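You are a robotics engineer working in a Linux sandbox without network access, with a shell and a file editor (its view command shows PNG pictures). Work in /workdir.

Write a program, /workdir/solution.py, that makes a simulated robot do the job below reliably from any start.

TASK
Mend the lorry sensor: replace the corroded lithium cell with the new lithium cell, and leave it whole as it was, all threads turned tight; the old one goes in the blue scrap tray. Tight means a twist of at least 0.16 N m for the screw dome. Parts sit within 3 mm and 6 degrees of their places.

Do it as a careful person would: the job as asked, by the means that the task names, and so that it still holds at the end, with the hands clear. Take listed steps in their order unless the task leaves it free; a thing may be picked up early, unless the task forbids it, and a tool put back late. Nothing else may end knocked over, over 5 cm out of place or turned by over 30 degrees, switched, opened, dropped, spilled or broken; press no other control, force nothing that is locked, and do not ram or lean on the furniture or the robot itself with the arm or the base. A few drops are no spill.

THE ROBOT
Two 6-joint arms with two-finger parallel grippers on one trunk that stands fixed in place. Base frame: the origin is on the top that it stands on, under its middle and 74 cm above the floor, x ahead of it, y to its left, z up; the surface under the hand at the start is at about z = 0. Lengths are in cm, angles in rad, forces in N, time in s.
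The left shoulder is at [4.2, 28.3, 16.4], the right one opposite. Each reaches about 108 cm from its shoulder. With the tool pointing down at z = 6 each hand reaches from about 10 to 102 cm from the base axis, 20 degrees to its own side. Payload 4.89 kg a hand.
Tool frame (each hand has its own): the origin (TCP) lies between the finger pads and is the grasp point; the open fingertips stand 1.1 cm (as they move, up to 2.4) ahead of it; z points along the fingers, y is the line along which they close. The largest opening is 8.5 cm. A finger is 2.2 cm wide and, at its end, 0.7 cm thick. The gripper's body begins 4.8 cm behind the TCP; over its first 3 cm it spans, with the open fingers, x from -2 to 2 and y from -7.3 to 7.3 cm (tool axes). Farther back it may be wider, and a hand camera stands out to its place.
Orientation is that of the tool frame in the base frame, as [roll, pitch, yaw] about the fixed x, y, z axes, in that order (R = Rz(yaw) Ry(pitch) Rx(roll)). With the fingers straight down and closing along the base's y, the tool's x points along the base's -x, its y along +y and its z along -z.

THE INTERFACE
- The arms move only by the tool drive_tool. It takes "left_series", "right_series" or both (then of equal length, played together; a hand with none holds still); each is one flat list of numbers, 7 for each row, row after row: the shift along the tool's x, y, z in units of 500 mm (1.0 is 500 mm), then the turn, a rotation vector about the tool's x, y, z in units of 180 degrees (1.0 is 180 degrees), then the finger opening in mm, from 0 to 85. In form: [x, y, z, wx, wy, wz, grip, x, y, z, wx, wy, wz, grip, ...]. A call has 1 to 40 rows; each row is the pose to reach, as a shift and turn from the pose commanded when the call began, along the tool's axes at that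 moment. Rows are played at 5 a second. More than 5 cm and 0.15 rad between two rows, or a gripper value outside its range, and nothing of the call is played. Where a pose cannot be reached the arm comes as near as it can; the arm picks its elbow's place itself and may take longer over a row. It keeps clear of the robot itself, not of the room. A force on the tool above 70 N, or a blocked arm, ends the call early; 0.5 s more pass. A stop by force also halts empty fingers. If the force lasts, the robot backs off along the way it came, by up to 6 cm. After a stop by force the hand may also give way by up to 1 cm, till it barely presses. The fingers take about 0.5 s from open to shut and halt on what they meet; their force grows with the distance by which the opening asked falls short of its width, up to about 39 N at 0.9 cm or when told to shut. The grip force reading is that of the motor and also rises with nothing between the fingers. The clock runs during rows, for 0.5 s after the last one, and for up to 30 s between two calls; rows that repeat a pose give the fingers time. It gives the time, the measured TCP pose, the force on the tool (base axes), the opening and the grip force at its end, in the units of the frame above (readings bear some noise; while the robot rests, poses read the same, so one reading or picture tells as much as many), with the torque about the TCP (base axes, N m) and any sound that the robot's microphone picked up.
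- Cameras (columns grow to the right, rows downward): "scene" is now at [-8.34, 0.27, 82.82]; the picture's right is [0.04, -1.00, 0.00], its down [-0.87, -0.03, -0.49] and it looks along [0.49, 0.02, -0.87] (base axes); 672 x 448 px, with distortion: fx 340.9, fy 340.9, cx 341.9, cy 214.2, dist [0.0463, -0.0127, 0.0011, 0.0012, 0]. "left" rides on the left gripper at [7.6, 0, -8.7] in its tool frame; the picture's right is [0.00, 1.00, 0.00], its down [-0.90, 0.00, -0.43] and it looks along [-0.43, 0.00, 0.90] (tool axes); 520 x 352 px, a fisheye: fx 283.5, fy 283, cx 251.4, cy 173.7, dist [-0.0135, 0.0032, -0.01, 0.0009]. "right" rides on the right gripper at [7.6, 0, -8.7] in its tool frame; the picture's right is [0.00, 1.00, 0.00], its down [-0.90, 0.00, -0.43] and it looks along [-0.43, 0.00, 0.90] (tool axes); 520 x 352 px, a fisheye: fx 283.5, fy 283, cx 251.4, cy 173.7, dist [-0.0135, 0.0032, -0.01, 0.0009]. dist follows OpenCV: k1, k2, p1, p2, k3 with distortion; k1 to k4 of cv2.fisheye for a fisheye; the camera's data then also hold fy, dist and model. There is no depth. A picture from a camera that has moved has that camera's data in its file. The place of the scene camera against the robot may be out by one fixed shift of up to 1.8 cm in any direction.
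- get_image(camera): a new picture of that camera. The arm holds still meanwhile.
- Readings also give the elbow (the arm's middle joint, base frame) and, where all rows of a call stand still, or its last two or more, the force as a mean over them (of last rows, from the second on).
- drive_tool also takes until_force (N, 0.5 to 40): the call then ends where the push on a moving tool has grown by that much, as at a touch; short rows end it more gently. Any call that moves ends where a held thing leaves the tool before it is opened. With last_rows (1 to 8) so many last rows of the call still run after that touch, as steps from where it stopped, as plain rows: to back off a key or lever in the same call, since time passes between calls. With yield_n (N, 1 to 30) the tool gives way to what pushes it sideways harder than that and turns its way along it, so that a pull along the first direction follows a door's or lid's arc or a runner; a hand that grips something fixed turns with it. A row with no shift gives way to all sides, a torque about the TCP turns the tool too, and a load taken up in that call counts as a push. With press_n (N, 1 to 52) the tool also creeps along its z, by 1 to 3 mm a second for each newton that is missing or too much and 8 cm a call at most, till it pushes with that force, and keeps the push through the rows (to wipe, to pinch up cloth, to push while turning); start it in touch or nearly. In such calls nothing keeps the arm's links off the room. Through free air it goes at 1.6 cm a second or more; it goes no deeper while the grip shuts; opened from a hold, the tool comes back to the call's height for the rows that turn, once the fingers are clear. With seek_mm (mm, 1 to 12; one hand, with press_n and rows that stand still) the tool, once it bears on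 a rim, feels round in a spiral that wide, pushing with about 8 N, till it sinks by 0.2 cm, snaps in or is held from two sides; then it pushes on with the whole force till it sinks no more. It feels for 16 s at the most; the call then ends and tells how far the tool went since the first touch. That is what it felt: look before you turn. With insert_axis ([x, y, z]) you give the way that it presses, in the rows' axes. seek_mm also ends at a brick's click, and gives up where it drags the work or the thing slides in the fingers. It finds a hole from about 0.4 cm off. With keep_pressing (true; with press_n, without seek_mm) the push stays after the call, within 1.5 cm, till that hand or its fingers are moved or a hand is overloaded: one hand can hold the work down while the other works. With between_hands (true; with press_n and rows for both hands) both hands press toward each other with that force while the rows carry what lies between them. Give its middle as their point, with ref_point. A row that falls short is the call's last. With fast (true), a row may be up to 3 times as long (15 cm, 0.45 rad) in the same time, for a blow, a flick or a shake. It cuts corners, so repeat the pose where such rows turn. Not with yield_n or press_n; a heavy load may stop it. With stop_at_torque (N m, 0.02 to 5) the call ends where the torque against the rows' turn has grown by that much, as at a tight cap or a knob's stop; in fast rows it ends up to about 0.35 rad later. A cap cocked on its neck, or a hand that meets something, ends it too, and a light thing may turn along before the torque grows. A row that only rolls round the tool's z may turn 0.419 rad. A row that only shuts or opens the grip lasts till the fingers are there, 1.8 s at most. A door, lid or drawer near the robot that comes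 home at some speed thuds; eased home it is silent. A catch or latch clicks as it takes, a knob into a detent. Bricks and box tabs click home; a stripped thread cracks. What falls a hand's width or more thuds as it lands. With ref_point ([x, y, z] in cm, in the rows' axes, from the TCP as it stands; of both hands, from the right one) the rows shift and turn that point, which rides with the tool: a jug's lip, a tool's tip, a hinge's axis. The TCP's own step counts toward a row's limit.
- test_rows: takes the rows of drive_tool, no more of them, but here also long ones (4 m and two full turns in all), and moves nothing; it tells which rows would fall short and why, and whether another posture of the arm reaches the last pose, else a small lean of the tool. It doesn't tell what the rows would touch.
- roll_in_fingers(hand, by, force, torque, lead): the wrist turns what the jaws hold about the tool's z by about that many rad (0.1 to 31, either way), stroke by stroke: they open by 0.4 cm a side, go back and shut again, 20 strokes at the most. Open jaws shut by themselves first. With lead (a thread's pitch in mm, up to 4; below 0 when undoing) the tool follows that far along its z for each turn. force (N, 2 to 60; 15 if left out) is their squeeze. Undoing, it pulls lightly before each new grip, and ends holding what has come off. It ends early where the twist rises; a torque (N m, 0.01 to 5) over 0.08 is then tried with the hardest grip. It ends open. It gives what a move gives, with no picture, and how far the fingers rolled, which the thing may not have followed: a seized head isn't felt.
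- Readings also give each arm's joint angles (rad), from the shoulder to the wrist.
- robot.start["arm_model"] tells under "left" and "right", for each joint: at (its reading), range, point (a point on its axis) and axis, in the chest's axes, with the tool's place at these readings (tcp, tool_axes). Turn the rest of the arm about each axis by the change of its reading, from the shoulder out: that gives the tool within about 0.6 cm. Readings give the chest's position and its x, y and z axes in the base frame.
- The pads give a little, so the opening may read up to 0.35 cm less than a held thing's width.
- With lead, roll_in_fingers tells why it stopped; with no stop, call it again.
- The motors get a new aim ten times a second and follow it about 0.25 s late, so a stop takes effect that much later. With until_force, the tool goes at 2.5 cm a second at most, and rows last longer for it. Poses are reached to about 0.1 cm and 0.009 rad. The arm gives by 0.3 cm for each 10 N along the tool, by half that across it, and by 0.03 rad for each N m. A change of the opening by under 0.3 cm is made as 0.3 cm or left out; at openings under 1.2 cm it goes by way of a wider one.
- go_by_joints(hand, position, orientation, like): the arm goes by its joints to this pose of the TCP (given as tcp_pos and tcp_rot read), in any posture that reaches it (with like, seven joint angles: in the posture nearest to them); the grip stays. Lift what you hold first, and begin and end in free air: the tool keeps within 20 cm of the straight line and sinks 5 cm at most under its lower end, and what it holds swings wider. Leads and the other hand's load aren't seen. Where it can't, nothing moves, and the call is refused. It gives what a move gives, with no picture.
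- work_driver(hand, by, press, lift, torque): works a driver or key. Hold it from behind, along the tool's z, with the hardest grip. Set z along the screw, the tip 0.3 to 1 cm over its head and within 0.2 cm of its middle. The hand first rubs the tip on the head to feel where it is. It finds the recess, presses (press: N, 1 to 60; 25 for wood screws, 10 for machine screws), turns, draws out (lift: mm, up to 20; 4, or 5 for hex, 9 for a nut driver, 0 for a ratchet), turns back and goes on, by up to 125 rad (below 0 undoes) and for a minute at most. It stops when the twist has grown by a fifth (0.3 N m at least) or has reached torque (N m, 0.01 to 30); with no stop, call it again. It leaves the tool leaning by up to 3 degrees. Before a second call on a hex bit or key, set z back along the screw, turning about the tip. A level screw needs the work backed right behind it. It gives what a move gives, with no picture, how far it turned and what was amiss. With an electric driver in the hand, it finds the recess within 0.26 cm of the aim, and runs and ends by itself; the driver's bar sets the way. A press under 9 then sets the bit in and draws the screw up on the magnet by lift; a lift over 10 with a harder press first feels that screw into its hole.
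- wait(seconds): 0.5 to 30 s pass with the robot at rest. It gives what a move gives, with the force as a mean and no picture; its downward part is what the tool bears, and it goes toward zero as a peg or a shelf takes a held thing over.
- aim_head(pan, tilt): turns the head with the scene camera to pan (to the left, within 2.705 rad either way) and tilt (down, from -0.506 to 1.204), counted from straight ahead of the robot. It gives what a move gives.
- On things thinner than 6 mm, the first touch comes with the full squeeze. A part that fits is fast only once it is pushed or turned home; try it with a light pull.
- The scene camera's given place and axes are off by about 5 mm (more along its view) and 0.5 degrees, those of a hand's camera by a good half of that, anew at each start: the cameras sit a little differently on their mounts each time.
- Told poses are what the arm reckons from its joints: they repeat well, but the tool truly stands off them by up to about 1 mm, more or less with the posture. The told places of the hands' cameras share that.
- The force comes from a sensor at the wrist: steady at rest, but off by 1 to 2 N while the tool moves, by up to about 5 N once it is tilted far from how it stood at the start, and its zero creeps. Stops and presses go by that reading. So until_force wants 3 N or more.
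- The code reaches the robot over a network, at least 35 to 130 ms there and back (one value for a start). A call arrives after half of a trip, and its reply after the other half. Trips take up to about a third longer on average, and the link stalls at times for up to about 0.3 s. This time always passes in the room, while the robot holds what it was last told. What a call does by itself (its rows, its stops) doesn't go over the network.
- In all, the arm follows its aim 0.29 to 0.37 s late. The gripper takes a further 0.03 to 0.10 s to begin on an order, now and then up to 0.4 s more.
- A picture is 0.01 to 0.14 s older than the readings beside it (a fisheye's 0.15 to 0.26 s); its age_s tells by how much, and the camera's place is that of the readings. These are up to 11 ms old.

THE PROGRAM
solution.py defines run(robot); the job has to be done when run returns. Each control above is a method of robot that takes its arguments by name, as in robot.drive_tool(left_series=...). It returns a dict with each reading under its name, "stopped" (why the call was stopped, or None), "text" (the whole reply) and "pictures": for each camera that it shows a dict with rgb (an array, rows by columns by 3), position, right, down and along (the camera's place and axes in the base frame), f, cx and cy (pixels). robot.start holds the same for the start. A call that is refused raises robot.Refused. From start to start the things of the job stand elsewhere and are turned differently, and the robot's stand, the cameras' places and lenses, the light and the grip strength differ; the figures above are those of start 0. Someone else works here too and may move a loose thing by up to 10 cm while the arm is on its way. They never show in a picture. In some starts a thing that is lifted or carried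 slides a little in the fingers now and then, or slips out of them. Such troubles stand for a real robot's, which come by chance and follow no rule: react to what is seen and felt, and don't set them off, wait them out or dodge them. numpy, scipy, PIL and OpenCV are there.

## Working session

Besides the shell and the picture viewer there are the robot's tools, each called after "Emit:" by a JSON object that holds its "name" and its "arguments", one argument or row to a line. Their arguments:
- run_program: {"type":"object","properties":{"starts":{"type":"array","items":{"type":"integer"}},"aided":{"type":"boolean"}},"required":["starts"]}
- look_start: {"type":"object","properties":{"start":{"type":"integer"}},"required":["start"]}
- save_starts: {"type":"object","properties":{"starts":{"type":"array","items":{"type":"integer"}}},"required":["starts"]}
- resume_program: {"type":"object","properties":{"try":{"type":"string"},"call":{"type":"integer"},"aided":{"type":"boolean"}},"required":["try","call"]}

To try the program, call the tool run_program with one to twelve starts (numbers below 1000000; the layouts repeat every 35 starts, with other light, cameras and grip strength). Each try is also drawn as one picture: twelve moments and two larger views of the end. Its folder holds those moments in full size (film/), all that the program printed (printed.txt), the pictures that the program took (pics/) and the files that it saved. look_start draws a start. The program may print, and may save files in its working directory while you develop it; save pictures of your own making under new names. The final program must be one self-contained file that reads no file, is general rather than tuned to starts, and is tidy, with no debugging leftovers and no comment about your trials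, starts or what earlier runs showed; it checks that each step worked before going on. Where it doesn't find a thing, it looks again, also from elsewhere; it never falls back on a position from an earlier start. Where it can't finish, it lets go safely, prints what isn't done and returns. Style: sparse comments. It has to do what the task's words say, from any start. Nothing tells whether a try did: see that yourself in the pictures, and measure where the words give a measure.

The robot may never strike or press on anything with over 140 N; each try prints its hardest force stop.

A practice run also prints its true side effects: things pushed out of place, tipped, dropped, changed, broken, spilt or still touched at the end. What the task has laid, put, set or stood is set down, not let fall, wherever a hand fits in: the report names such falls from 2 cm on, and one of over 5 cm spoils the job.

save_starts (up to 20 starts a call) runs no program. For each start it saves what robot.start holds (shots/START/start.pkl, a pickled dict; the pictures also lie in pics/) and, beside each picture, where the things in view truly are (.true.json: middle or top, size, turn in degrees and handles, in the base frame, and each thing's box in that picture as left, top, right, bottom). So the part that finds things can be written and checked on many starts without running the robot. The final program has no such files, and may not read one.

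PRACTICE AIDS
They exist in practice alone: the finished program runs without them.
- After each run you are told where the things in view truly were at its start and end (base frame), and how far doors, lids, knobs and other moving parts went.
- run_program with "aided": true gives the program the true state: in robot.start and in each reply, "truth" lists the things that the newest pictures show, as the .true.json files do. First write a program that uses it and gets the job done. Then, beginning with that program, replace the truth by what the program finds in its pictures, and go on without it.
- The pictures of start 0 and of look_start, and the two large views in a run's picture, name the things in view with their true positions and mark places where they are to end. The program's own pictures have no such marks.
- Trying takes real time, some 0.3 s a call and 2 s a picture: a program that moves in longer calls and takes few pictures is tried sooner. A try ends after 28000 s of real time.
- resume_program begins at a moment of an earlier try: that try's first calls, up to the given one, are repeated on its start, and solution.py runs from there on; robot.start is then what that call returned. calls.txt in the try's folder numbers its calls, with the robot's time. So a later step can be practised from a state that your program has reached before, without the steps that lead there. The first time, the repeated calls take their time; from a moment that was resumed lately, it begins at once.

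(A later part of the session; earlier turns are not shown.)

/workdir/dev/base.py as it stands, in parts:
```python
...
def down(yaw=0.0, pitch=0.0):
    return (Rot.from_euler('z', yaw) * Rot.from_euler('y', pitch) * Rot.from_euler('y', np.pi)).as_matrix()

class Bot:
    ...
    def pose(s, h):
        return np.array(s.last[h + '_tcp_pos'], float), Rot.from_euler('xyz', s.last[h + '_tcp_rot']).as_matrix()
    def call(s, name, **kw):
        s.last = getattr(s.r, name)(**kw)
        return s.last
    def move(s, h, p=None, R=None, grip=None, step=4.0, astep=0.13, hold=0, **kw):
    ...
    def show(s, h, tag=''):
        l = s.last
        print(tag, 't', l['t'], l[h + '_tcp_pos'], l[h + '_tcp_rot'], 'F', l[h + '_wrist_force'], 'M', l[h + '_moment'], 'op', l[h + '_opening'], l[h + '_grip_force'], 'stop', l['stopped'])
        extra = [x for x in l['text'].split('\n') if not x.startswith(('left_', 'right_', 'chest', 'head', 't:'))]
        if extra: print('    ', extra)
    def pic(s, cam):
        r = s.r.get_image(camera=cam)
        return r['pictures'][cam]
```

Emit:
{"name": "run_program", "arguments": {
  "starts": [0],
  "aided": true
}}

```text
start 0: the program ran to its end; ended at 25 s after 21 calls; force stops 0; side effects: none; picture: runs/003_start0/film.png
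truly, at the start (base frame, cm): lorry sensor body middle [26.9, -1.4, 3.2], turned -105.0 degrees; new lithium cell middle [37.9, -7.0, 2.3], turned -90.0 degrees; screw dome middle [26.9, -1.4, 4.4], turned -105.0 degrees; blue scrap tray top [29.8, -18.0, 1.5], turned -90.0 degrees; lorry sensor leaflet middle [59.9, 4.7, 13.3], turned -90.0 degrees; green parts board middle [31.9, 8.0, 1.0], turned -90.0 degrees; scrap tray middle [29.8, -18.0, 2.3], turned -90.0 degrees
truly, at the end (base frame, cm): lorry sensor body middle [26.9, -1.4, 3.2], turned -105.0 degrees; new lithium cell middle [37.9, -7.0, 2.3], turned -90.0 degrees; screw dome middle [26.9, -1.4, 4.4], turned -105.0 degrees; blue scrap tray top [29.8, -18.0, 1.5], turned -90.0 degrees; green parts board middle [31.9, 8.0, 1.0], turned -90.0 degrees; scrap tray middle [29.8, -18.0, 2.3], turned -90.0 degrees; lorry sensor leaflet middle [59.9, 4.7, 13.3], turned -90.0 degrees
 'blue scrap tray', 'top': [29.8, -18.0, 1.5], 'size': [9.0, 7.0], 'yaw': -90.0}, 'lorry sensor leaflet': {'name': 'lorry sensor leaflet', 'centre': [59.9, 4.7, 13.3], 'size': [42.0, 19.3, 26.5], 'yaw': -90.0, 'tilt': 0, 'foot_top_z': [0.0, 26.5]}, 'green parts board': {'name': 'green parts board', 'centre': [31.9, 8.0, 1.0], 'size': [80.0, 33.0, 1.9], 'yaw': -90.0, 'tilt': 0, 'foot_top_z': [0.0, 1.9]}, 'scrap tray': {'name': 'scrap tray', 'centre': [29.8, -18.0, 2.3], 'size': [10.0, 8.0, 2.4], 'yaw': -90.0, 'tilt': 0, 'foot_top_z': [1.1, 3.5]}}
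 t 4.2 [35.01, -20.04, 30.06] [3.14, -0.002, 3.14] F [0.5, -0.2, 0.5] M [0.07, 0.07, 0.01] op 8.51 0.1 stop None
     ["left joints allow a turn about the tool's z of: [2.967, -2.967]"]
 t 6.5 [26.87, -1.45, 10.94] [-3.138, -0.002, 3.14] F [0.1, -0.1, 0.3] M [0.03, -0.02, 0.01] op 8.51 0.0 stop None
     ["right joints allow a turn about the tool's z of: [2.269, -3.84]"]
dict_keys(['stopped', 'text', 't', 'left_tcp_pos', 'left_tcp_rot', 'left_wrist_force', 'left_moment', 'left_opening', 'left_grip_force', 'left_joint angles', 'left_elbow', 'right_tcp_pos', 'right_tcp_rot', 'right_wrist_force', 'right_moment', 'right_opening', 'right_grip_force', 'right_joint angles', 'right_elbow', "right joints allow a turn about the tool's z of", 'chest position', 'chest axes', 'head pan, tilt', 'truth', 'pictures']) []
 t 13.8 [46.89, 16.69, 24.08] [-3.14, 0.491, -3.141] F [-0.5, -0.3, -1.1] M [0.08, -0.14, 0.01] op 8.51 0.1 stop None
     ["right joints allow a turn about the tool's z of: [2.094, -3.84]"]
 t 15.3 [47.04, 4.78, 23.89] [3.135, 0.502, 3.141] F [-0.3, 0.1, -1.0] M [0.01, -0.1, -0.03] op 8.51 0.0 stop None
     ["right joints allow a turn about the tool's z of: [2.269, -3.665]"]
 t 17.2 [47.01, -7.38, 24.08] [3.142, 0.506, 3.142] F [-0.6, 0.3, -0.8] M [0.0, -0.13, -0.02] op 8.51 0.1 stop None
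     ["right joints allow a turn about the tool's z of: [2.443, -3.491]"]
 t 21.4 [39.86, 25.05, 7.01] [3.14, -0.002, 3.141] F [-0.4, -0.2, 0.4] M [0.03, -0.07, 0.02] op 8.51 0.1 stop None
     ["left joints allow a turn about the tool's z of: [3.142, -2.967]"]
 t 22.9 [28.92, 25.06, 6.9] [-3.142, 0.003, -3.142] F [-0.3, -0.1, 0.0] M [0.04, -0.06, 0.0] op 8.51 0.0 stop None
     ["left joints allow a turn about the tool's z of: [3.142, -2.793]"]
 t 24.5 [27.86, 35.84, 7.01] [-3.138, 0.002, -3.141] F [-0.3, 0.2, 0.3] M [0.0, -0.04, 0.01] op 8.51 0.1 stop None
     ["left joints allow a turn about the tool's z of: [2.618, 0.0]"]
```

```bash
cd /workdir; ls runs/003_start0 runs/003_start0/pics; cat runs/003_start0/calls.txt | cut -c1-150
cat > dev/mont.py <<'EOF'
import sys,cv2,numpy as np,glob
# mont.py out scale cols files...
out,sc,cols=sys.argv[1],float(sys.argv[2]),int(sys.argv[3])
ims=[]
for f in sys.argv[4:]:
    crop=None
    if '@' in f:
        f,c=f.split('@'); crop=list(map(int,c.split(',')))
    im=cv2.imread(f)
    if crop: im=im[crop[1]:crop[3],crop[0]:crop[2]]
    im=cv2.resize(im,None,fx=sc,fy=sc,interpolation=cv2.INTER_CUBIC)
    cv2.putText(im,'/'.join(f.split('/')[-3::2]),(3,14),0,0.5,(0,255,255),1)
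    ims.append(im)
H=max(i.shape[0] for i in ims);W=max(i.shape[1] for i in ims)
ims=[cv2.copyMakeBorder(i,0,H-i.shape[0],0,W-i.shape[1],0) for i in ims]
while len(ims)%cols: ims.append(np.zeros_like(ims[0]))
cv2.imwrite(out,np.vstack([np.hstack(ims[i:i+cols]) for i in range(0,len(ims),cols)]))
EOF
python3 dev/mont.py /tmp/m.png 1.8 2 $(ls runs/003_start0/pics/*.png | grep -v 000_)
```

```text
runs/003_start0:
calls.txt
film
film.png
pics
printed.txt
solution.py

runs/003_start0/pics:
000_left.json
000_left.png
000_right.json
000_right.png
000_scene.json
000_scene.png
005_right.json
005_right.png
008_right.json
008_right.png
012_right.json
012_right.png
014_right.json
014_right.png
017_right.json
017_right.png
020_left.json
020_left.png
023_left.json
023_left.png
025_left.json
025_left.png
1 2.0 s drive_tool
2 4.2 s drive_tool
3 6.5 s drive_tool
4 6.6 s get_image
5 8.2 s drive_tool
6 9.5 s drive_tool
7 9.7 s get_image
8 11.5 s drive_tool
9 13.8 s drive_tool
10 13.9 s get_image
11 15.3 s drive_tool
12 15.5 s get_image
13 17.2 s drive_tool
14 17.3 s get_image
15 19.2 s drive_tool
16 21.4 s drive_tool
17 21.5 s get_image
18 22.9 s drive_tool
19 23.1 s get_image
20 24.5 s drive_tool
21 24.6 s get_image
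```

View /tmp/m.png

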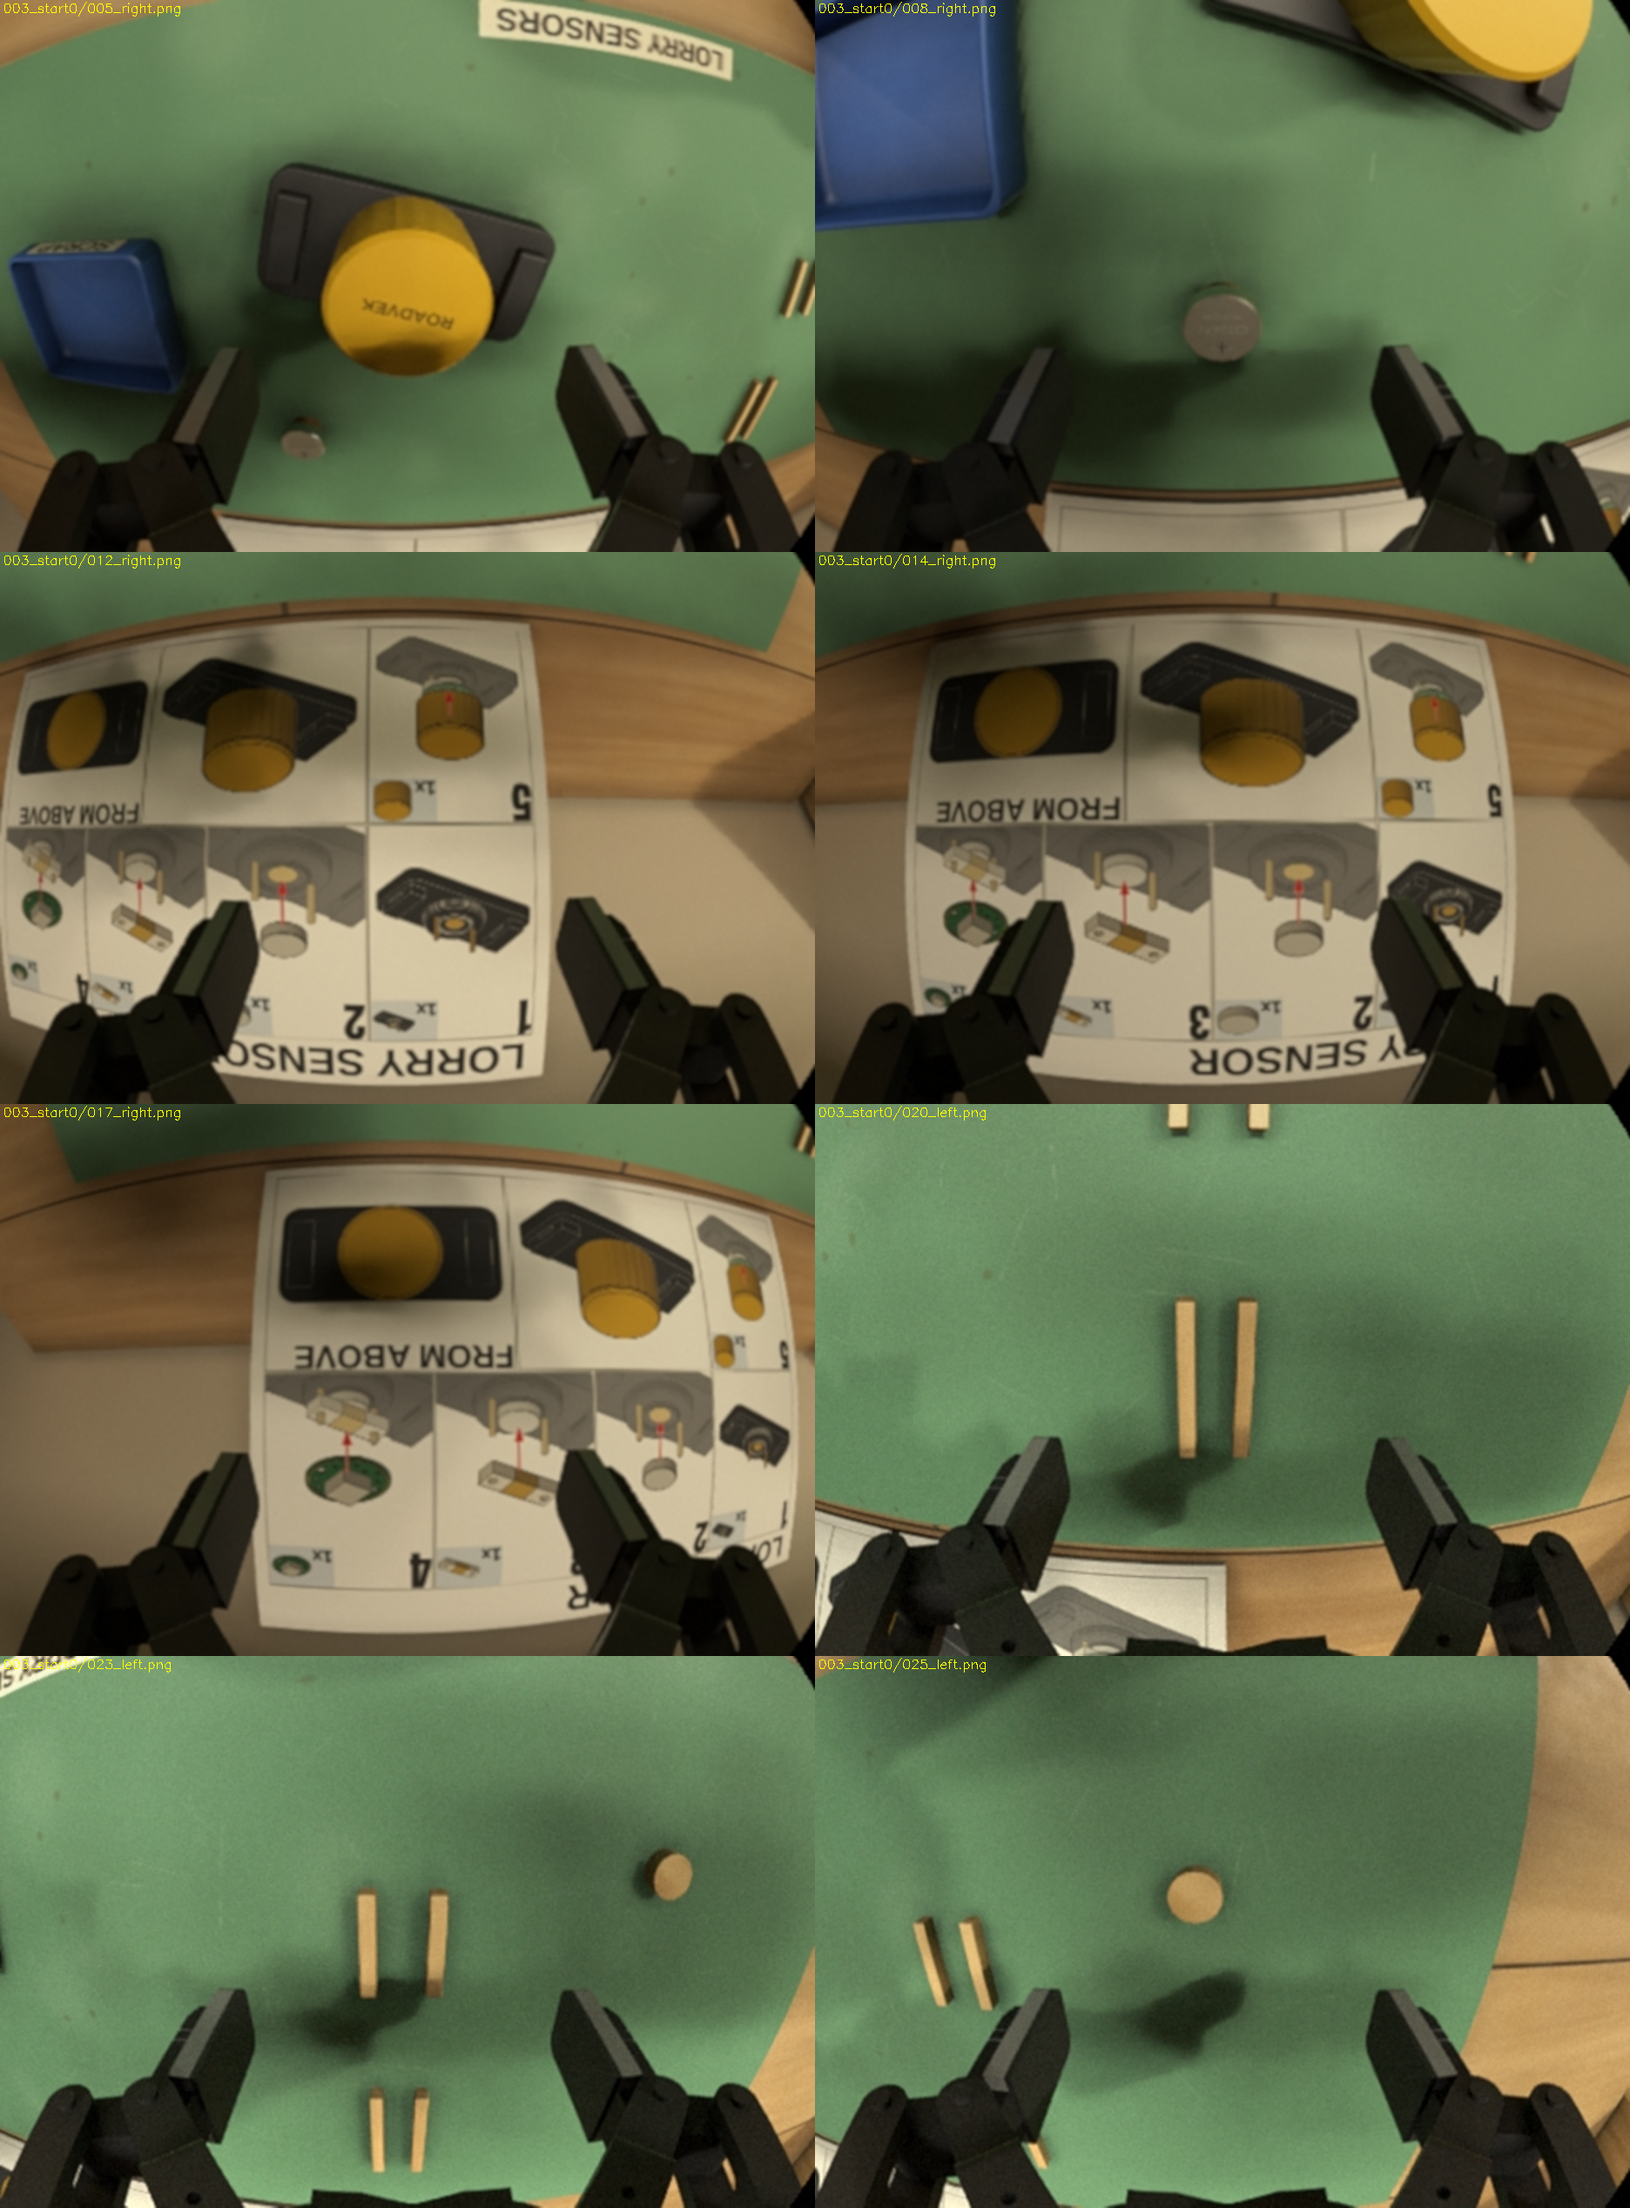

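```bash
cd /workdir; cat > dev/e2.py <<'EOF'
def truth(r):
    t = r['truth']
    return {x['name']: x for x in (t['things'] if isinstance(t, dict) else t)}
def pt(b):
    for k, v in truth(b.last).items():
        if 'leaflet' not in k and 'parts board' not in k and 'tray' not in k: print('   T', v)
def run(robot):
    b = Bot(robot)
    T = truth(robot.start)
    c = np.array(T['screw dome']['centre']); yaw = np.radians(T['lorry sensor body']['yaw']) + np.pi
    u = np.array([np.cos(yaw), np.sin(yaw), 0])
    b.move('right', [35, -20, 30], down())
    b.move('left', [35, 30, 30], down())
    # left: tool x up/outwards so that the camera is on the upper side?
    Rl = down(yaw + np.pi, -0.9)
    print(Rl)
    g = c + u * 5.2; g[2] = 2.6
    b.move('left', g + [0, 0, 12] + u * 5, Rl); b.show('left')
    b.move('left', g + [0, 0, 4], Rl); b.show('left'); b.pic('left'); b.pic('scene')
    b.move('left', g + [0, 0, 0.6], Rl, until_force=5); b.show('left'); b.pic('left'); b.pic('scene')
EOF
cat dev/base.py dev/e2.py > solution.py
python3 - <<'EOF'
import cv2,numpy as np,json
ims=[]
for f,c in (('014',(240,165,440,290)),('017',(160,165,360,290)),('012',(130,165,350,290))):
    im=cv2.imread(f'/workdir/runs/003_start0/pics/{f}_right.png')[c[1]:c[3],c[0]:c[0]+200][::-1,::-1]
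    ims.append(cv2.resize(im,None,fx=4,fy=4,interpolation=cv2.INTER_CUBIC))
cv2.imwrite('/tmp/m.png',np.vstack(ims))
EOF
```

```text
(no output)
```

View /tmp/m.png

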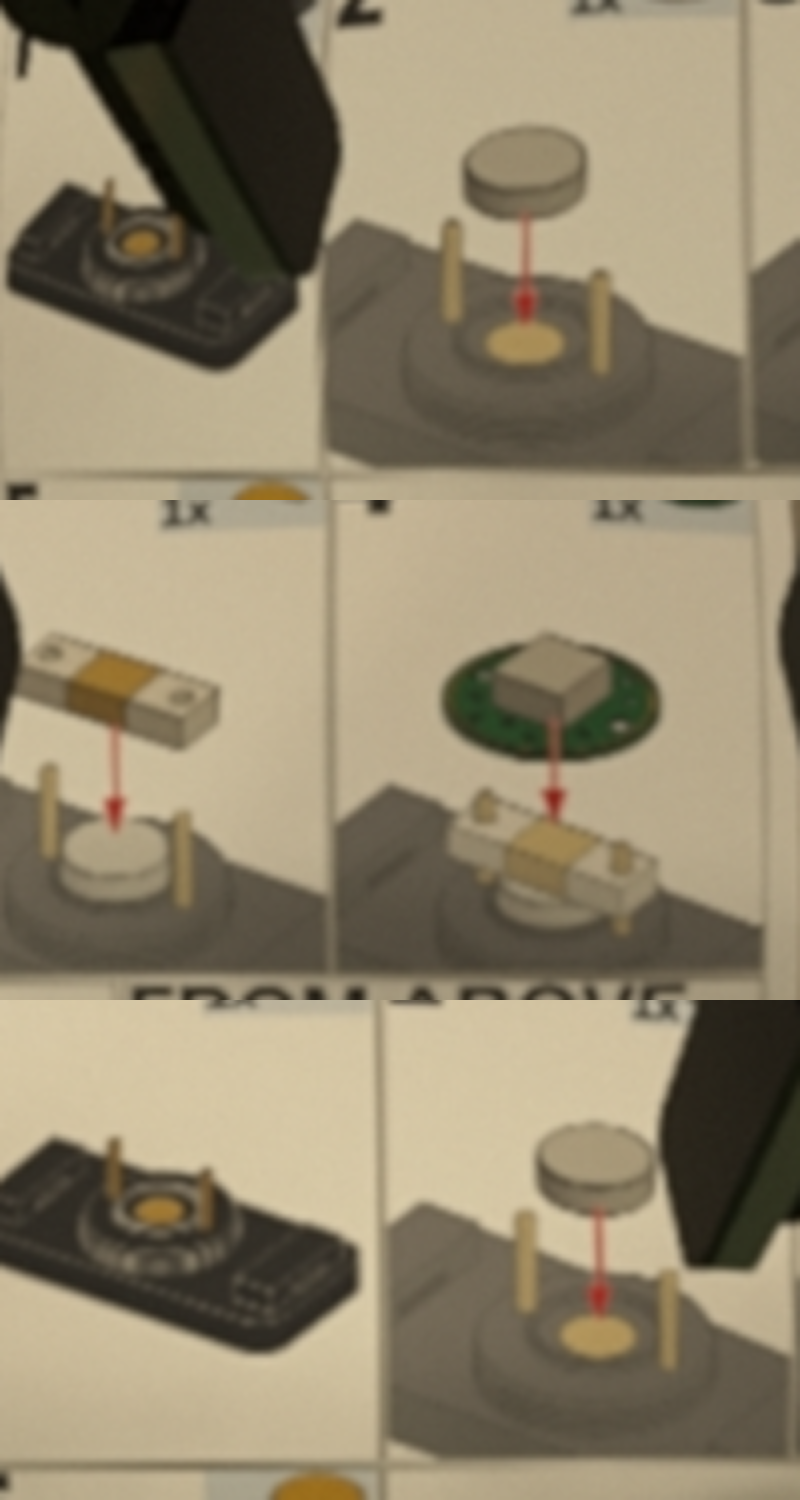

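```bash
cd /workdir; cat >> dev/base.py <<'EOF'

def truth(r):
    t = r['truth']
    return {x['name']: x for x in (t['things'] if isinstance(t, dict) else t)}
def pt(b):
    for k, v in truth(b.last).items():
        if 'leaflet' not in k and 'parts board' not in k and 'tray' not in k: print('   T', list(v.values()))
EOF
sed -i 's/        r = s.r.get_image(camera=cam)/        r = s.last = s.r.get_image(camera=cam)/; s/extra = \[x for x in l\[.text.\].split(.\\n.) if not x.startswith((/extra = [x for x in l["text"].split("\\n") if "joints allow" not in x and not x.startswith((/' dev/base.py
cat > dev/e2.py <<'EOF'
def run(robot):
    b = Bot(robot)
    T = truth(robot.start)
    c = np.array(T['screw dome']['centre']); yaw = np.radians(T['lorry sensor body']['yaw']) + np.pi
    u = np.array([np.cos(yaw), np.sin(yaw), 0])
    b.move('right', [35, -20, 30], down())
    b.move('left', [35, 30, 30], down())
    b.move('right', [c[0], c[1], 12], down())
    b.move('right', [c[0], c[1], 5.6], down(), grip=75); b.show('right')
    b.move('right', grip=50, hold=3); b.show('right'); b.pic('right'); pt(b)
    for i in range(3):
        b.move('right', R=down(0.1 * (i + 1)), hold=2); b.show('right'); b.pic('right'); pt(b)
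    b.move('right', R=down(0), hold=2); b.show('right'); b.pic('right'); pt(b)
    p, R = b.pose('right')
    b.move('right', p + [0, 0, 1], hold=3); b.show('right'); b.pic('right'); pt(b)
    b.move('right', p, hold=3); b.show('right'); b.pic('right'); pt(b)
    b.move('right', p - [0, 0, 0.7], hold=3); b.show('right'); b.pic('right'); pt(b)
    for i in range(4):
        b.move('right', p - [0, 0, 0.7], R=down(0.1 * (i + 1)), hold=2); b.show('right'); b.pic('right'); pt(b)
EOF
cat dev/base.py dev/e2.py > solution.py
```

```text
(no output)
```

Emit:
{"name": "run_program", "arguments": {
  "starts": [0],
  "aided": true
}}

```text
start 0: the program crashed; ended at 10 s after 6 calls; force stops 0; side effects: lorry dome is still touched; picture: runs/004_start0/film.png
truly, at the start (base frame, cm): lorry sensor body middle [26.9, -1.4, 3.2], turned -105.0 degrees; new lithium cell middle [37.9, -7.0, 2.3], turned -90.0 degrees; screw dome middle [26.9, -1.4, 4.4], turned -105.0 degrees; blue scrap tray top [29.8, -18.0, 1.5], turned -90.0 degrees; lorry sensor leaflet middle [59.9, 4.7, 13.3], turned -90.0 degrees; green parts board middle [31.9, 8.0, 1.0], turned -90.0 degrees; scrap tray middle [29.8, -18.0, 2.3], turned -90.0 degrees
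truly, at the end (base frame, cm): lorry sensor body middle [26.9, -1.3, 3.2], turned -105.0 degrees; new lithium cell middle [37.9, -7.0, 2.3], turned -90.0 degrees; screw dome middle [26.9, -1.3, 4.4], turned -105.0 degrees; blue scrap tray top [29.8, -18.0, 1.5], turned -90.0 degrees; green parts board middle [31.9, 8.0, 1.0], turned -90.0 degrees; scrap tray middle [29.8, -18.0, 2.3], turned -90.0 degrees; lorry sensor leaflet middle [59.9, 4.7, 13.3], turned -90.0 degrees
 t 7.7 [26.84, -1.39, 5.61] [3.136, 0.003, -3.135] F [0.6, 0.0, 0.4] M [0.03, 0.06, 0.03] op 7.53 0.0 stop None
 t 9.5 [26.82, -1.41, 5.62] [3.136, 0.005, -3.135] F [0.1, -0.2, 0.4] M [0.03, 0.0, 0.02] op 5.77 23.4 stop None
   T ['lorry sensor body', [26.9, -1.3, 3.2], [12.4, 5.8, 4.2], -105.0, 0, [1.1, 5.3]]
   T ['new lithium cell', [37.9, -7.0, 2.3], [2.4, 2.4, 0.8], -90.0, 0, [1.9, 2.7]]
   T ['screw dome', [26.9, -1.3, 4.4], [5.8, 5.8, 4.1], -105.0, 0, [2.3, 6.4]]
Traceback (most recent call last):
  File "solution.py", line 59, in run
    b.move('right', R=down(0.1 * (i + 1)), hold=2); b.show('right'); b.pic('right'); pt(b)
    ~~~~~~^^^^^^^^^^^^^^^^^^^^^^^^^^^^^^^^^^^^^^^^
  File "solution.py", line 19, in move
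    p0, R0 = s.pose(h)
             ~~~~~~^^^
  File "solution.py", line 13, in pose
    return np.array(s.last[h + '_tcp_pos'], float), Rot.from_euler('xyz', s.last[h + '_tcp_rot']).as_matrix()
                    ~~~~~~^^^^^^^^^^^^^^^^
KeyError: 'right_tcp_pos'
```

```bash
cd /workdir; cat $(ls -d runs/* | tail -1)/printed.txt | grep -v "new lith"
```

```text
 t 7.7 [26.84, -1.39, 5.61] [3.136, 0.003, -3.135] F [0.6, 0.0, 0.4] M [0.03, 0.06, 0.03] op 7.53 0.0 stop None
 t 9.5 [26.82, -1.41, 5.62] [3.136, 0.005, -3.135] F [0.1, -0.2, 0.4] M [0.03, 0.0, 0.02] op 5.77 23.4 stop None
   T ['lorry sensor body', [26.9, -1.3, 3.2], [12.4, 5.8, 4.2], -105.0, 0, [1.1, 5.3]]
   T ['screw dome', [26.9, -1.3, 4.4], [5.8, 5.8, 4.1], -105.0, 0, [2.3, 6.4]]
Traceback (most recent call last):
  File "solution.py", line 59, in run
    b.move('right', R=down(0.1 * (i + 1)), hold=2); b.show('right'); b.pic('right'); pt(b)
    ~~~~~~^^^^^^^^^^^^^^^^^^^^^^^^^^^^^^^^^^^^^^^^
  File "solution.py", line 19, in move
    p0, R0 = s.pose(h)
             ~~~~~~^^^
  File "solution.py", line 13, in pose
    return np.array(s.last[h + '_tcp_pos'], float), Rot.from_euler('xyz', s.last[h + '_tcp_rot']).as_matrix()
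                    ~~~~~~^^^^^^^^^^^^^^^^
KeyError: 'right_tcp_pos'
```

```bash
cd /workdir; sed -i 's/r = s.last = s.r.get_image(camera=cam)/r = s.r.get_image(camera=cam); s.last = dict(s.last); s.last.update({k: r[k] for k in ("truth",) if k in r})/' dev/base.py; cat dev/base.py dev/e2.py > solution.py
```

```text
(no output)
```

Emit:
{"name": "run_program", "arguments": {
  "starts": [0],
  "aided": true
}}

```text
start 0: the program ran to its end; ended at 28 s after 28 calls; force stops 0; side effects: lorry dome is still touched; picture: runs/005_start0/film.png
truly, at the start (base frame, cm): lorry sensor body middle [26.9, -1.4, 3.2], turned -105.0 degrees; new lithium cell middle [37.9, -7.0, 2.3], turned -90.0 degrees; screw dome middle [26.9, -1.4, 4.4], turned -105.0 degrees; blue scrap tray top [29.8, -18.0, 1.5], turned -90.0 degrees; lorry sensor leaflet middle [59.9, 4.7, 13.3], turned -90.0 degrees; green parts board middle [31.9, 8.0, 1.0], turned -90.0 degrees; scrap tray middle [29.8, -18.0, 2.3], turned -90.0 degrees
truly, at the end (base frame, cm): lorry sensor body middle [26.8, -1.3, 3.2], turned -103.0 degrees; new lithium cell middle [37.8, -7.0, 2.3], turned -90.0 degrees; screw dome middle [26.8, -1.3, 4.4], turned -83.0 degrees; blue scrap tray top [29.8, -18.0, 1.5], turned -90.0 degrees; green parts board middle [31.9, 8.0, 1.0], turned -90.0 degrees; scrap tray middle [29.8, -18.0, 2.3], turned -90.0 degrees; lorry sensor leaflet middle [59.9, 4.7, 13.3], turned -90.0 degrees
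-2.2] M [0.02, -0.05, 0.0] op 5.77 22.6 stop None
   T ['lorry sensor body', [26.8, -1.4, 4.2], [12.4, 5.8, 4.2], -104.0, 0, [2.1, 6.3]]
   T ['new lithium cell', [37.8, -7.0, 2.3], [2.4, 2.4, 0.8], -90.0, 0, [1.9, 2.7]]
   T ['screw dome', [26.8, -1.4, 5.3], [5.8, 5.8, 4.1], -104.0, 0, [3.3, 7.4]]
 t 19.9 [26.93, -1.42, 5.64] [-3.136, 0.002, -3.131] F [-0.1, 0.4, -1.2] M [-0.02, -0.01, 0.01] op 5.77 22.8 stop None
   T ['lorry sensor body', [26.8, -1.4, 3.2], [12.4, 5.8, 4.2], -104.0, 0, [1.1, 5.4]]
   T ['new lithium cell', [37.8, -7.0, 2.3], [2.4, 2.4, 0.8], -90.0, 0, [1.9, 2.7]]
   T ['screw dome', [26.8, -1.4, 4.4], [5.8, 5.8, 4.1], -104.0, 0, [2.3, 6.5]]
 t 21.6 [26.96, -1.4, 5.6] [-3.138, 0.0, -3.131] F [-2.3, -2.8, 15.6] M [-0.11, 0.12, 0.0] op 5.77 24.1 stop None
   T ['lorry sensor body', [26.9, -1.3, 3.2], [12.4, 5.8, 4.2], -104.0, 0, [1.1, 5.3]]
   T ['new lithium cell', [37.9, -7.0, 2.3], [2.4, 2.4, 0.8], -90.0, 0, [1.9, 2.7]]
   T ['screw dome', [26.9, -1.3, 4.4], [5.8, 5.8, 4.1], -104.0, 0, [2.3, 6.4]]
 t 23.2 [27.02, -1.36, 5.03] [-3.138, 0.005, -3.051] F [0.0, -4.4, 18.4] M [-0.06, 0.11, -0.29] op 5.77 24.0 stop None
   T ['lorry sensor body', [26.9, -1.3, 3.2], [12.4, 5.8, 4.2], -104.0, 0, [1.1, 5.3]]
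   T ['new lithium cell', [37.9, -7.0, 2.3], [2.4, 2.4, 0.8], -90.0, 0, [1.9, 2.7]]
   T ['screw dome', [26.9, -1.3, 4.4], [5.8, 5.8, 4.1], -101.0, 0, [2.3, 6.4]]
 t 24.7 [27.02, -1.35, 5.02] [3.141, 0.005, -2.946] F [1.0, -1.7, 19.7] M [-0.07, -0.03, -0.25] op 5.77 23.8 stop None
   T ['lorry sensor body', [26.9, -1.3, 3.2], [12.4, 5.8, 4.2], -103.0, 0, [1.1, 5.3]]
   T ['new lithium cell', [37.9, -7.0, 2.3], [2.4, 2.4, 0.8], -90.0, 0, [1.9, 2.7]]
   T ['screw dome', [26.9, -1.3, 4.4], [5.8, 5.8, 4.1], -95.0, 0, [2.3, 6.4]]
 t 26.5 [27.01, -1.34, 5.0] [3.14, -0.002, -2.835] F [3.2, 0.4, 20.5] M [-0.01, -0.05, -0.21] op 5.77 23.9 stop None
   T ['lorry sensor body', [26.9, -1.3, 3.2], [12.4, 5.8, 4.2], -103.0, 0, [1.1, 5.3]]
   T ['new lithium cell', [37.9, -7.0, 2.3], [2.4, 2.4, 0.8], -90.0, 0, [1.9, 2.7]]
   T ['screw dome', [26.9, -1.3, 4.4], [5.8, 5.8, 4.1], -89.0, 0, [2.3, 6.4]]
 t 28.0 [26.98, -1.35, 4.98] [3.136, 0.002, -2.74] F [6.7, 3.4, 19.8] M [0.04, 0.06, -0.11] op 5.77 24.2 stop None
   T ['lorry sensor body', [26.8, -1.3, 3.2], [12.4, 5.8, 4.2], -103.0, 0, [1.1, 5.3]]
   T ['new lithium cell', [37.8, -7.0, 2.3], [2.4, 2.4, 0.8], -90.0, 0, [1.9, 2.7]]
   T ['screw dome', [26.8, -1.3, 4.4], [5.8, 5.8, 4.1], -83.0, 0, [2.3, 6.4]]
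```

```bash
cd /workdir; cat $(ls -d runs/* | tail -1)/printed.txt | grep -v "new lith" | cut -c1-170
```

```text
 t 7.7 [26.96, -1.43, 5.58] [3.138, 0.002, -3.135] F [0.3, 0.0, 0.3] M [0.01, 0.02, 0.03] op 7.53 0.0 stop None
 t 9.6 [26.96, -1.38, 5.64] [3.136, 0.003, -3.135] F [0.0, 0.1, 0.6] M [0.0, -0.03, 0.02] op 5.77 23.5 stop None
   T ['lorry sensor body', [26.9, -1.3, 3.2], [12.4, 5.8, 4.2], -105.0, 0, [1.1, 5.3]]
   T ['screw dome', [26.9, -1.3, 4.4], [5.8, 5.8, 4.1], -105.0, 0, [2.3, 6.4]]
 t 11.2 [27.02, -1.33, 5.64] [3.138, 0.007, -3.053] F [2.3, 0.7, 2.6] M [0.24, -0.04, -0.14] op 5.77 23.1 stop None
   T ['lorry sensor body', [27.0, -1.3, 3.2], [12.4, 5.8, 4.2], -100.0, 0, [1.1, 5.3]]
   T ['screw dome', [27.0, -1.3, 4.4], [5.8, 5.8, 4.1], -100.0, 0, [2.3, 6.4]]
 t 12.7 [26.93, -1.39, 5.65] [-3.142, -0.005, -2.936] F [1.1, 0.5, 0.9] M [0.18, -0.02, -0.09] op 5.77 23.6 stop None
   T ['lorry sensor body', [26.9, -1.3, 3.2], [12.4, 5.8, 4.2], -94.0, 0, [1.1, 5.3]]
   T ['screw dome', [26.9, -1.3, 4.4], [5.8, 5.8, 4.1], -93.0, 0, [2.3, 6.4]]
 t 14.3 [27.01, -1.31, 5.65] [-3.142, 0.0, -2.849] F [3.1, 0.6, 2.6] M [0.24, 0.0, -0.17] op 5.77 23.6 stop None
   T ['lorry sensor body', [26.9, -1.3, 3.2], [12.4, 5.8, 4.2], -89.0, 0, [1.1, 5.3]]
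   T ['screw dome', [26.9, -1.3, 4.4], [5.8, 5.8, 4.1], -88.0, 0, [2.3, 6.5]]
 t 16.3 [26.92, -1.43, 5.64] [-3.137, -0.002, -3.129] F [-0.3, -1.3, 0.6] M [-0.01, 0.1, 0.05] op 5.77 23.0 stop None
   T ['lorry sensor body', [26.8, -1.4, 3.2], [12.4, 5.8, 4.2], -104.0, 0, [1.1, 5.3]]
   T ['screw dome', [26.8, -1.4, 4.4], [5.8, 5.8, 4.1], -104.0, 0, [2.3, 6.4]]
 t 18.0 [26.93, -1.42, 6.59] [-3.136, 0.002, -3.131] F [-0.1, -0.2, -2.2] M [0.02, -0.05, 0.0] op 5.77 22.6 stop None
   T ['lorry sensor body', [26.8, -1.4, 4.2], [12.4, 5.8, 4.2], -104.0, 0, [2.1, 6.3]]
   T ['screw dome', [26.8, -1.4, 5.3], [5.8, 5.8, 4.1], -104.0, 0, [3.3, 7.4]]
 t 19.9 [26.93, -1.42, 5.64] [-3.136, 0.002, -3.131] F [-0.1, 0.4, -1.2] M [-0.02, -0.01, 0.01] op 5.77 22.8 stop None
   T ['lorry sensor body', [26.8, -1.4, 3.2], [12.4, 5.8, 4.2], -104.0, 0, [1.1, 5.4]]
   T ['screw dome', [26.8, -1.4, 4.4], [5.8, 5.8, 4.1], -104.0, 0, [2.3, 6.5]]
 t 21.6 [26.96, -1.4, 5.6] [-3.138, 0.0, -3.131] F [-2.3, -2.8, 15.6] M [-0.11, 0.12, 0.0] op 5.77 24.1 stop None
   T ['lorry sensor body', [26.9, -1.3, 3.2], [12.4, 5.8, 4.2], -104.0, 0, [1.1, 5.3]]
   T ['screw dome', [26.9, -1.3, 4.4], [5.8, 5.8, 4.1], -104.0, 0, [2.3, 6.4]]
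 t 23.2 [27.02, -1.36, 5.03] [-3.138, 0.005, -3.051] F [0.0, -4.4, 18.4] M [-0.06, 0.11, -0.29] op 5.77 24.0 stop None
   T ['lorry sensor body', [26.9, -1.3, 3.2], [12.4, 5.8, 4.2], -104.0, 0, [1.1, 5.3]]
   T ['screw dome', [26.9, -1.3, 4.4], [5.8, 5.8, 4.1], -101.0, 0, [2.3, 6.4]]
 t 24.7 [27.02, -1.35, 5.02] [3.141, 0.005, -2.946] F [1.0, -1.7, 19.7] M [-0.07, -0.03, -0.25] op 5.77 23.8 stop None
   T ['lorry sensor body', [26.9, -1.3, 3.2], [12.4, 5.8, 4.2], -103.0, 0, [1.1, 5.3]]
   T ['screw dome', [26.9, -1.3, 4.4], [5.8, 5.8, 4.1], -95.0, 0, [2.3, 6.4]]
 t 26.5 [27.01, -1.34, 5.0] [3.14, -0.002, -2.835] F [3.2, 0.4, 20.5] M [-0.01, -0.05, -0.21] op 5.77 23.9 stop None
   T ['lorry sensor body', [26.9, -1.3, 3.2], [12.4, 5.8, 4.2], -103.0, 0, [1.1, 5.3]]
   T ['screw dome', [26.9, -1.3, 4.4], [5.8, 5.8, 4.1], -89.0, 0, [2.3, 6.4]]
 t 28.0 [26.98, -1.35, 4.98] [3.136, 0.002, -2.74] F [6.7, 3.4, 19.8] M [0.04, 0.06, -0.11] op 5.77 24.2 stop None
   T ['lorry sensor body', [26.8, -1.3, 3.2], [12.4, 5.8, 4.2], -103.0, 0, [1.1, 5.3]]
   T ['screw dome', [26.8, -1.3, 4.4], [5.8, 5.8, 4.1], -83.0, 0, [2.3, 6.4]]
```

```bash
cd /workdir; cat > dev/e3.py <<'EOF'
def run(robot):
    b = Bot(robot)
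    T = truth(robot.start)
    c = np.array(T['screw dome']['centre']); yaw = np.radians(T['lorry sensor body']['yaw']) + np.pi
    b.move('right', [35, -20, 30], down())
    b.move('left', [35, 30, 30], down())
    b.move('right', [c[0], c[1], 12], down(-1.5))
    b.move('right', [c[0], c[1], 5.6], down(-1.5), grip=75); b.show('right')
    b.move('right', grip=50, hold=3); b.show('right')
    b.move('right', R=down(-1.5), hold=3, press_n=18); b.show('right')
    for i in range(5):
        b.move('right', R=down(-1.5 + 0.6 * (i + 1)), press_n=18 if i < 2 else 8); b.show('right'); b.pic('right'); pt(b)
    b.move('right', grip=70, hold=3)
    b.move('right', [c[0], c[1], 5.6], down(0), grip=70, hold=1)
    b.call('roll_in_fingers', hand='right', by=-15, force=20, lead=-2); b.show('right'); b.pic('right'); pt(b)
    b.grip['right'] = 50
    p, R = b.pose('right')
    b.move('right', p + [0, 0, 1], hold=2); b.show('right'); b.pic('right'); pt(b)
    b.move('right', p + [0, 0, 6], hold=2); b.show('right'); b.pic('right'); pt(b)
EOF
sed -i "s/if 'leaflet' not in k and/if 'leaflet' not in k and ('new' not in k or getattr(b,'new',0)) and/" dev/base.py
cat dev/base.py dev/e3.py > solution.py
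```

```text
(no output)
```

Emit:
{"name": "run_program", "arguments": {
  "starts": [0],
  "aided": true
}}

```text
start 0: the program ran to its end; ended at 56 s after 24 calls; force stops 0; side effects: lorry dome is still touched; picture: runs/006_start0/film.png
truly, at the start (base frame, cm): lorry sensor body middle [26.9, -1.4, 3.2], turned -105.0 degrees; new lithium cell middle [37.9, -7.0, 2.3], turned -90.0 degrees; screw dome middle [26.9, -1.4, 4.4], turned -105.0 degrees; blue scrap tray top [29.8, -18.0, 1.5], turned -90.0 degrees; lorry sensor leaflet middle [59.9, 4.7, 13.3], turned -90.0 degrees; green parts board middle [31.9, 8.0, 1.0], turned -90.0 degrees; scrap tray middle [29.8, -18.0, 2.3], turned -90.0 degrees
truly, at the end (base frame, cm): lorry sensor body middle [26.8, -1.4, 3.2], turned -103.0 degrees; new lithium cell middle [37.9, -7.0, 2.3], turned -90.0 degrees; round radio board middle [26.9, -1.3, 5.2], turned -103.0 degrees; screw dome middle [26.9, -1.4, 11.2], turned 87.0 degrees; blue scrap tray top [29.8, -18.0, 1.5], turned -90.0 degrees; green parts board middle [31.9, 8.0, 1.0], turned -90.0 degrees; scrap tray middle [29.8, -18.0, 2.3], turned -90.0 degrees; lorry sensor leaflet middle [59.9, 4.7, 13.3], turned -90.0 degrees
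.06, 0.17, 0.01] op 5.8 24.2 stop None
 t 14.7 [26.92, -1.37, 5.63] [3.141, -0.002, 2.237] F [-3.1, -0.9, 18.5] M [-0.11, 0.15, -0.04] op 5.8 23.1 stop None
   T ['lorry sensor body', [26.9, -1.3, 3.2], [12.4, 5.8, 4.2], -105.0, 0, [1.1, 5.3]]
   T ['screw dome', [26.9, -1.3, 4.4], [5.8, 5.8, 4.1], -70.0, 0, [2.3, 6.4]]
 t 16.7 [26.92, -1.38, 5.62] [-3.14, 0.0, 2.843] F [-2.9, -0.2, 16.7] M [-0.08, 0.11, -0.02] op 5.8 23.9 stop None
   T ['lorry sensor body', [26.9, -1.3, 3.2], [12.4, 5.8, 4.2], -105.0, 0, [1.1, 5.3]]
   T ['screw dome', [26.9, -1.3, 4.4], [5.8, 5.8, 4.1], -36.0, 0, [2.3, 6.5]]
 t 18.7 [26.93, -1.4, 5.65] [-3.14, 0.0, -2.843] F [-1.1, -1.8, 8.8] M [-0.03, 0.05, -0.02] op 5.8 24.1 stop None
   T ['lorry sensor body', [26.9, -1.3, 3.2], [12.4, 5.8, 4.2], -104.0, 0, [1.1, 5.3]]
   T ['screw dome', [26.9, -1.3, 4.4], [5.8, 5.8, 4.1], -1.0, 0, [2.4, 6.5]]
 t 20.6 [26.94, -1.41, 5.67] [-3.14, 0.002, -2.238] F [1.9, -1.4, 7.8] M [-0.07, 0.03, -0.03] op 5.8 23.8 stop None
   T ['lorry sensor body', [26.9, -1.3, 3.2], [12.4, 5.8, 4.2], -104.0, 0, [1.1, 5.3]]
   T ['screw dome', [26.9, -1.3, 4.4], [5.8, 5.8, 4.1], 33.0, 0, [2.4, 6.5]]
 t 22.6 [26.97, -1.4, 5.67] [-3.141, 0.002, -1.642] F [1.8, -2.1, 7.9] M [0.0, -0.15, -0.05] op 5.8 22.9 stop None
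   T ['lorry sensor body', [26.9, -1.3, 3.2], [12.4, 5.8, 4.2], -104.0, 0, [1.1, 5.3]]
   T ['screw dome', [26.9, -1.3, 4.5], [5.8, 5.8, 4.1], 67.0, 0, [2.4, 6.5]]
 t 52.4 [26.82, -1.41, 6.19] [3.14, 0.007, 0.351] F [0.0, -0.2, -0.4] M [0.04, 0.0, 0.0] op 5.8 39.1 stop it has come off its thread and is still held
     ['fingers rolled: -6.632', 'strokes: 3', 'stopped: it has come off its thread and is still held']
   T ['lorry sensor body', [26.8, -1.4, 3.2], [12.4, 5.8, 4.2], -103.0, 0, [1.1, 5.3]]
   T ['screw dome', [26.9, -1.3, 5.2], [5.8, 5.8, 4.1], 87.0, 1, [3.1, 7.3]]
 t 54.0 [26.79, -1.42, 7.17] [3.14, 0.007, 0.351] F [0.6, -0.2, -0.3] M [0.05, 0.08, 0.0] op 5.8 24.1 stop None
   T ['lorry sensor body', [26.8, -1.4, 3.2], [12.4, 5.8, 4.2], -103.0, 0, [1.1, 5.3]]
   T ['screw dome', [26.8, -1.3, 6.2], [5.8, 5.8, 4.1], 87.0, 1, [4.1, 8.3]]
 t 55.7 [26.84, -1.44, 12.19] [3.14, 0.007, 0.351] F [0.0, -0.8, -0.4] M [0.13, 0.01, -0.02] op 5.8 24.2 stop None
   T ['lorry sensor body', [26.8, -1.4, 3.2], [12.4, 5.8, 4.2], -103.0, 0, [1.1, 5.3]]
   T ['round radio board', [26.9, -1.3, 5.2], [4.7, 4.8, 1.1], -103.0, 0, [4.7, 5.7]]
   T ['screw dome', [26.9, -1.4, 11.2], [5.8, 5.8, 4.1], 87.0, 1, [9.1, 13.3]]
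```

```bash
cd /workdir; cat $(ls -d runs/* | tail -1)/printed.txt | cut -c1-270 | head -24;  tail -5 $(ls -d runs/* | tail -1)/calls.txt
```

```text
 t 8.7 [26.89, -1.39, 5.64] [-3.14, 0.0, 1.639] F [-0.1, 0.1, 0.4] M [0.0, -0.01, 0.01] op 7.53 0.0 stop None
 t 11.2 [26.91, -1.38, 5.66] [3.138, -0.002, 1.639] F [0.5, 0.1, 0.5] M [0.02, 0.07, 0.02] op 5.8 23.6 stop None
 t 12.9 [26.92, -1.37, 5.63] [3.138, -0.002, 1.639] F [-2.5, -3.5, 17.2] M [-0.06, 0.17, 0.01] op 5.8 24.2 stop None
 t 14.7 [26.92, -1.37, 5.63] [3.141, -0.002, 2.237] F [-3.1, -0.9, 18.5] M [-0.11, 0.15, -0.04] op 5.8 23.1 stop None
   T ['lorry sensor body', [26.9, -1.3, 3.2], [12.4, 5.8, 4.2], -105.0, 0, [1.1, 5.3]]
   T ['screw dome', [26.9, -1.3, 4.4], [5.8, 5.8, 4.1], -70.0, 0, [2.3, 6.4]]
 t 16.7 [26.92, -1.38, 5.62] [-3.14, 0.0, 2.843] F [-2.9, -0.2, 16.7] M [-0.08, 0.11, -0.02] op 5.8 23.9 stop None
   T ['lorry sensor body', [26.9, -1.3, 3.2], [12.4, 5.8, 4.2], -105.0, 0, [1.1, 5.3]]
   T ['screw dome', [26.9, -1.3, 4.4], [5.8, 5.8, 4.1], -36.0, 0, [2.3, 6.5]]
 t 18.7 [26.93, -1.4, 5.65] [-3.14, 0.0, -2.843] F [-1.1, -1.8, 8.8] M [-0.03, 0.05, -0.02] op 5.8 24.1 stop None
   T ['lorry sensor body', [26.9, -1.3, 3.2], [12.4, 5.8, 4.2], -104.0, 0, [1.1, 5.3]]
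   T ['screw dome', [26.9, -1.3, 4.4], [5.8, 5.8, 4.1], -1.0, 0, [2.4, 6.5]]
 t 20.6 [26.94, -1.41, 5.67] [-3.14, 0.002, -2.238] F [1.9, -1.4, 7.8] M [-0.07, 0.03, -0.03] op 5.8 23.8 stop None
   T ['lorry sensor body', [26.9, -1.3, 3.2], [12.4, 5.8, 4.2], -104.0, 0, [1.1, 5.3]]
   T ['screw dome', [26.9, -1.3, 4.4], [5.8, 5.8, 4.1], 33.0, 0, [2.4, 6.5]]
 t 22.6 [26.97, -1.4, 5.67] [-3.141, 0.002, -1.642] F [1.8, -2.1, 7.9] M [0.0, -0.15, -0.05] op 5.8 22.9 stop None
   T ['lorry sensor body', [26.9, -1.3, 3.2], [12.4, 5.8, 4.2], -104.0, 0, [1.1, 5.3]]
   T ['screw dome', [26.9, -1.3, 4.5], [5.8, 5.8, 4.1], 67.0, 0, [2.4, 6.5]]
 t 52.4 [26.82, -1.41, 6.19] [3.14, 0.007, 0.351] F [0.0, -0.2, -0.4] M [0.04, 0.0, 0.0] op 5.8 39.1 stop it has come off its thread and is still held
     ['fingers rolled: -6.632', 'strokes: 3', 'stopped: it has come off its thread and is still held']
   T ['lorry sensor body', [26.8, -1.4, 3.2], [12.4, 5.8, 4.2], -103.0, 0, [1.1, 5.3]]
   T ['screw dome', [26.9, -1.3, 5.2], [5.8, 5.8, 4.1], 87.0, 1, [3.1, 7.3]]
 t 54.0 [26.79, -1.42, 7.17] [3.14, 0.007, 0.351] F [0.6, -0.2, -0.3] M [0.05, 0.08, 0.0] op 5.8 24.1 stop None
   T ['lorry sensor body', [26.8, -1.4, 3.2], [12.4, 5.8, 4.2], -103.0, 0, [1.1, 5.3]]
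20 52.5 s get_image
21 54.0 s drive_tool
22 54.1 s get_image
23 55.7 s drive_tool
24 55.9 s get_image
```

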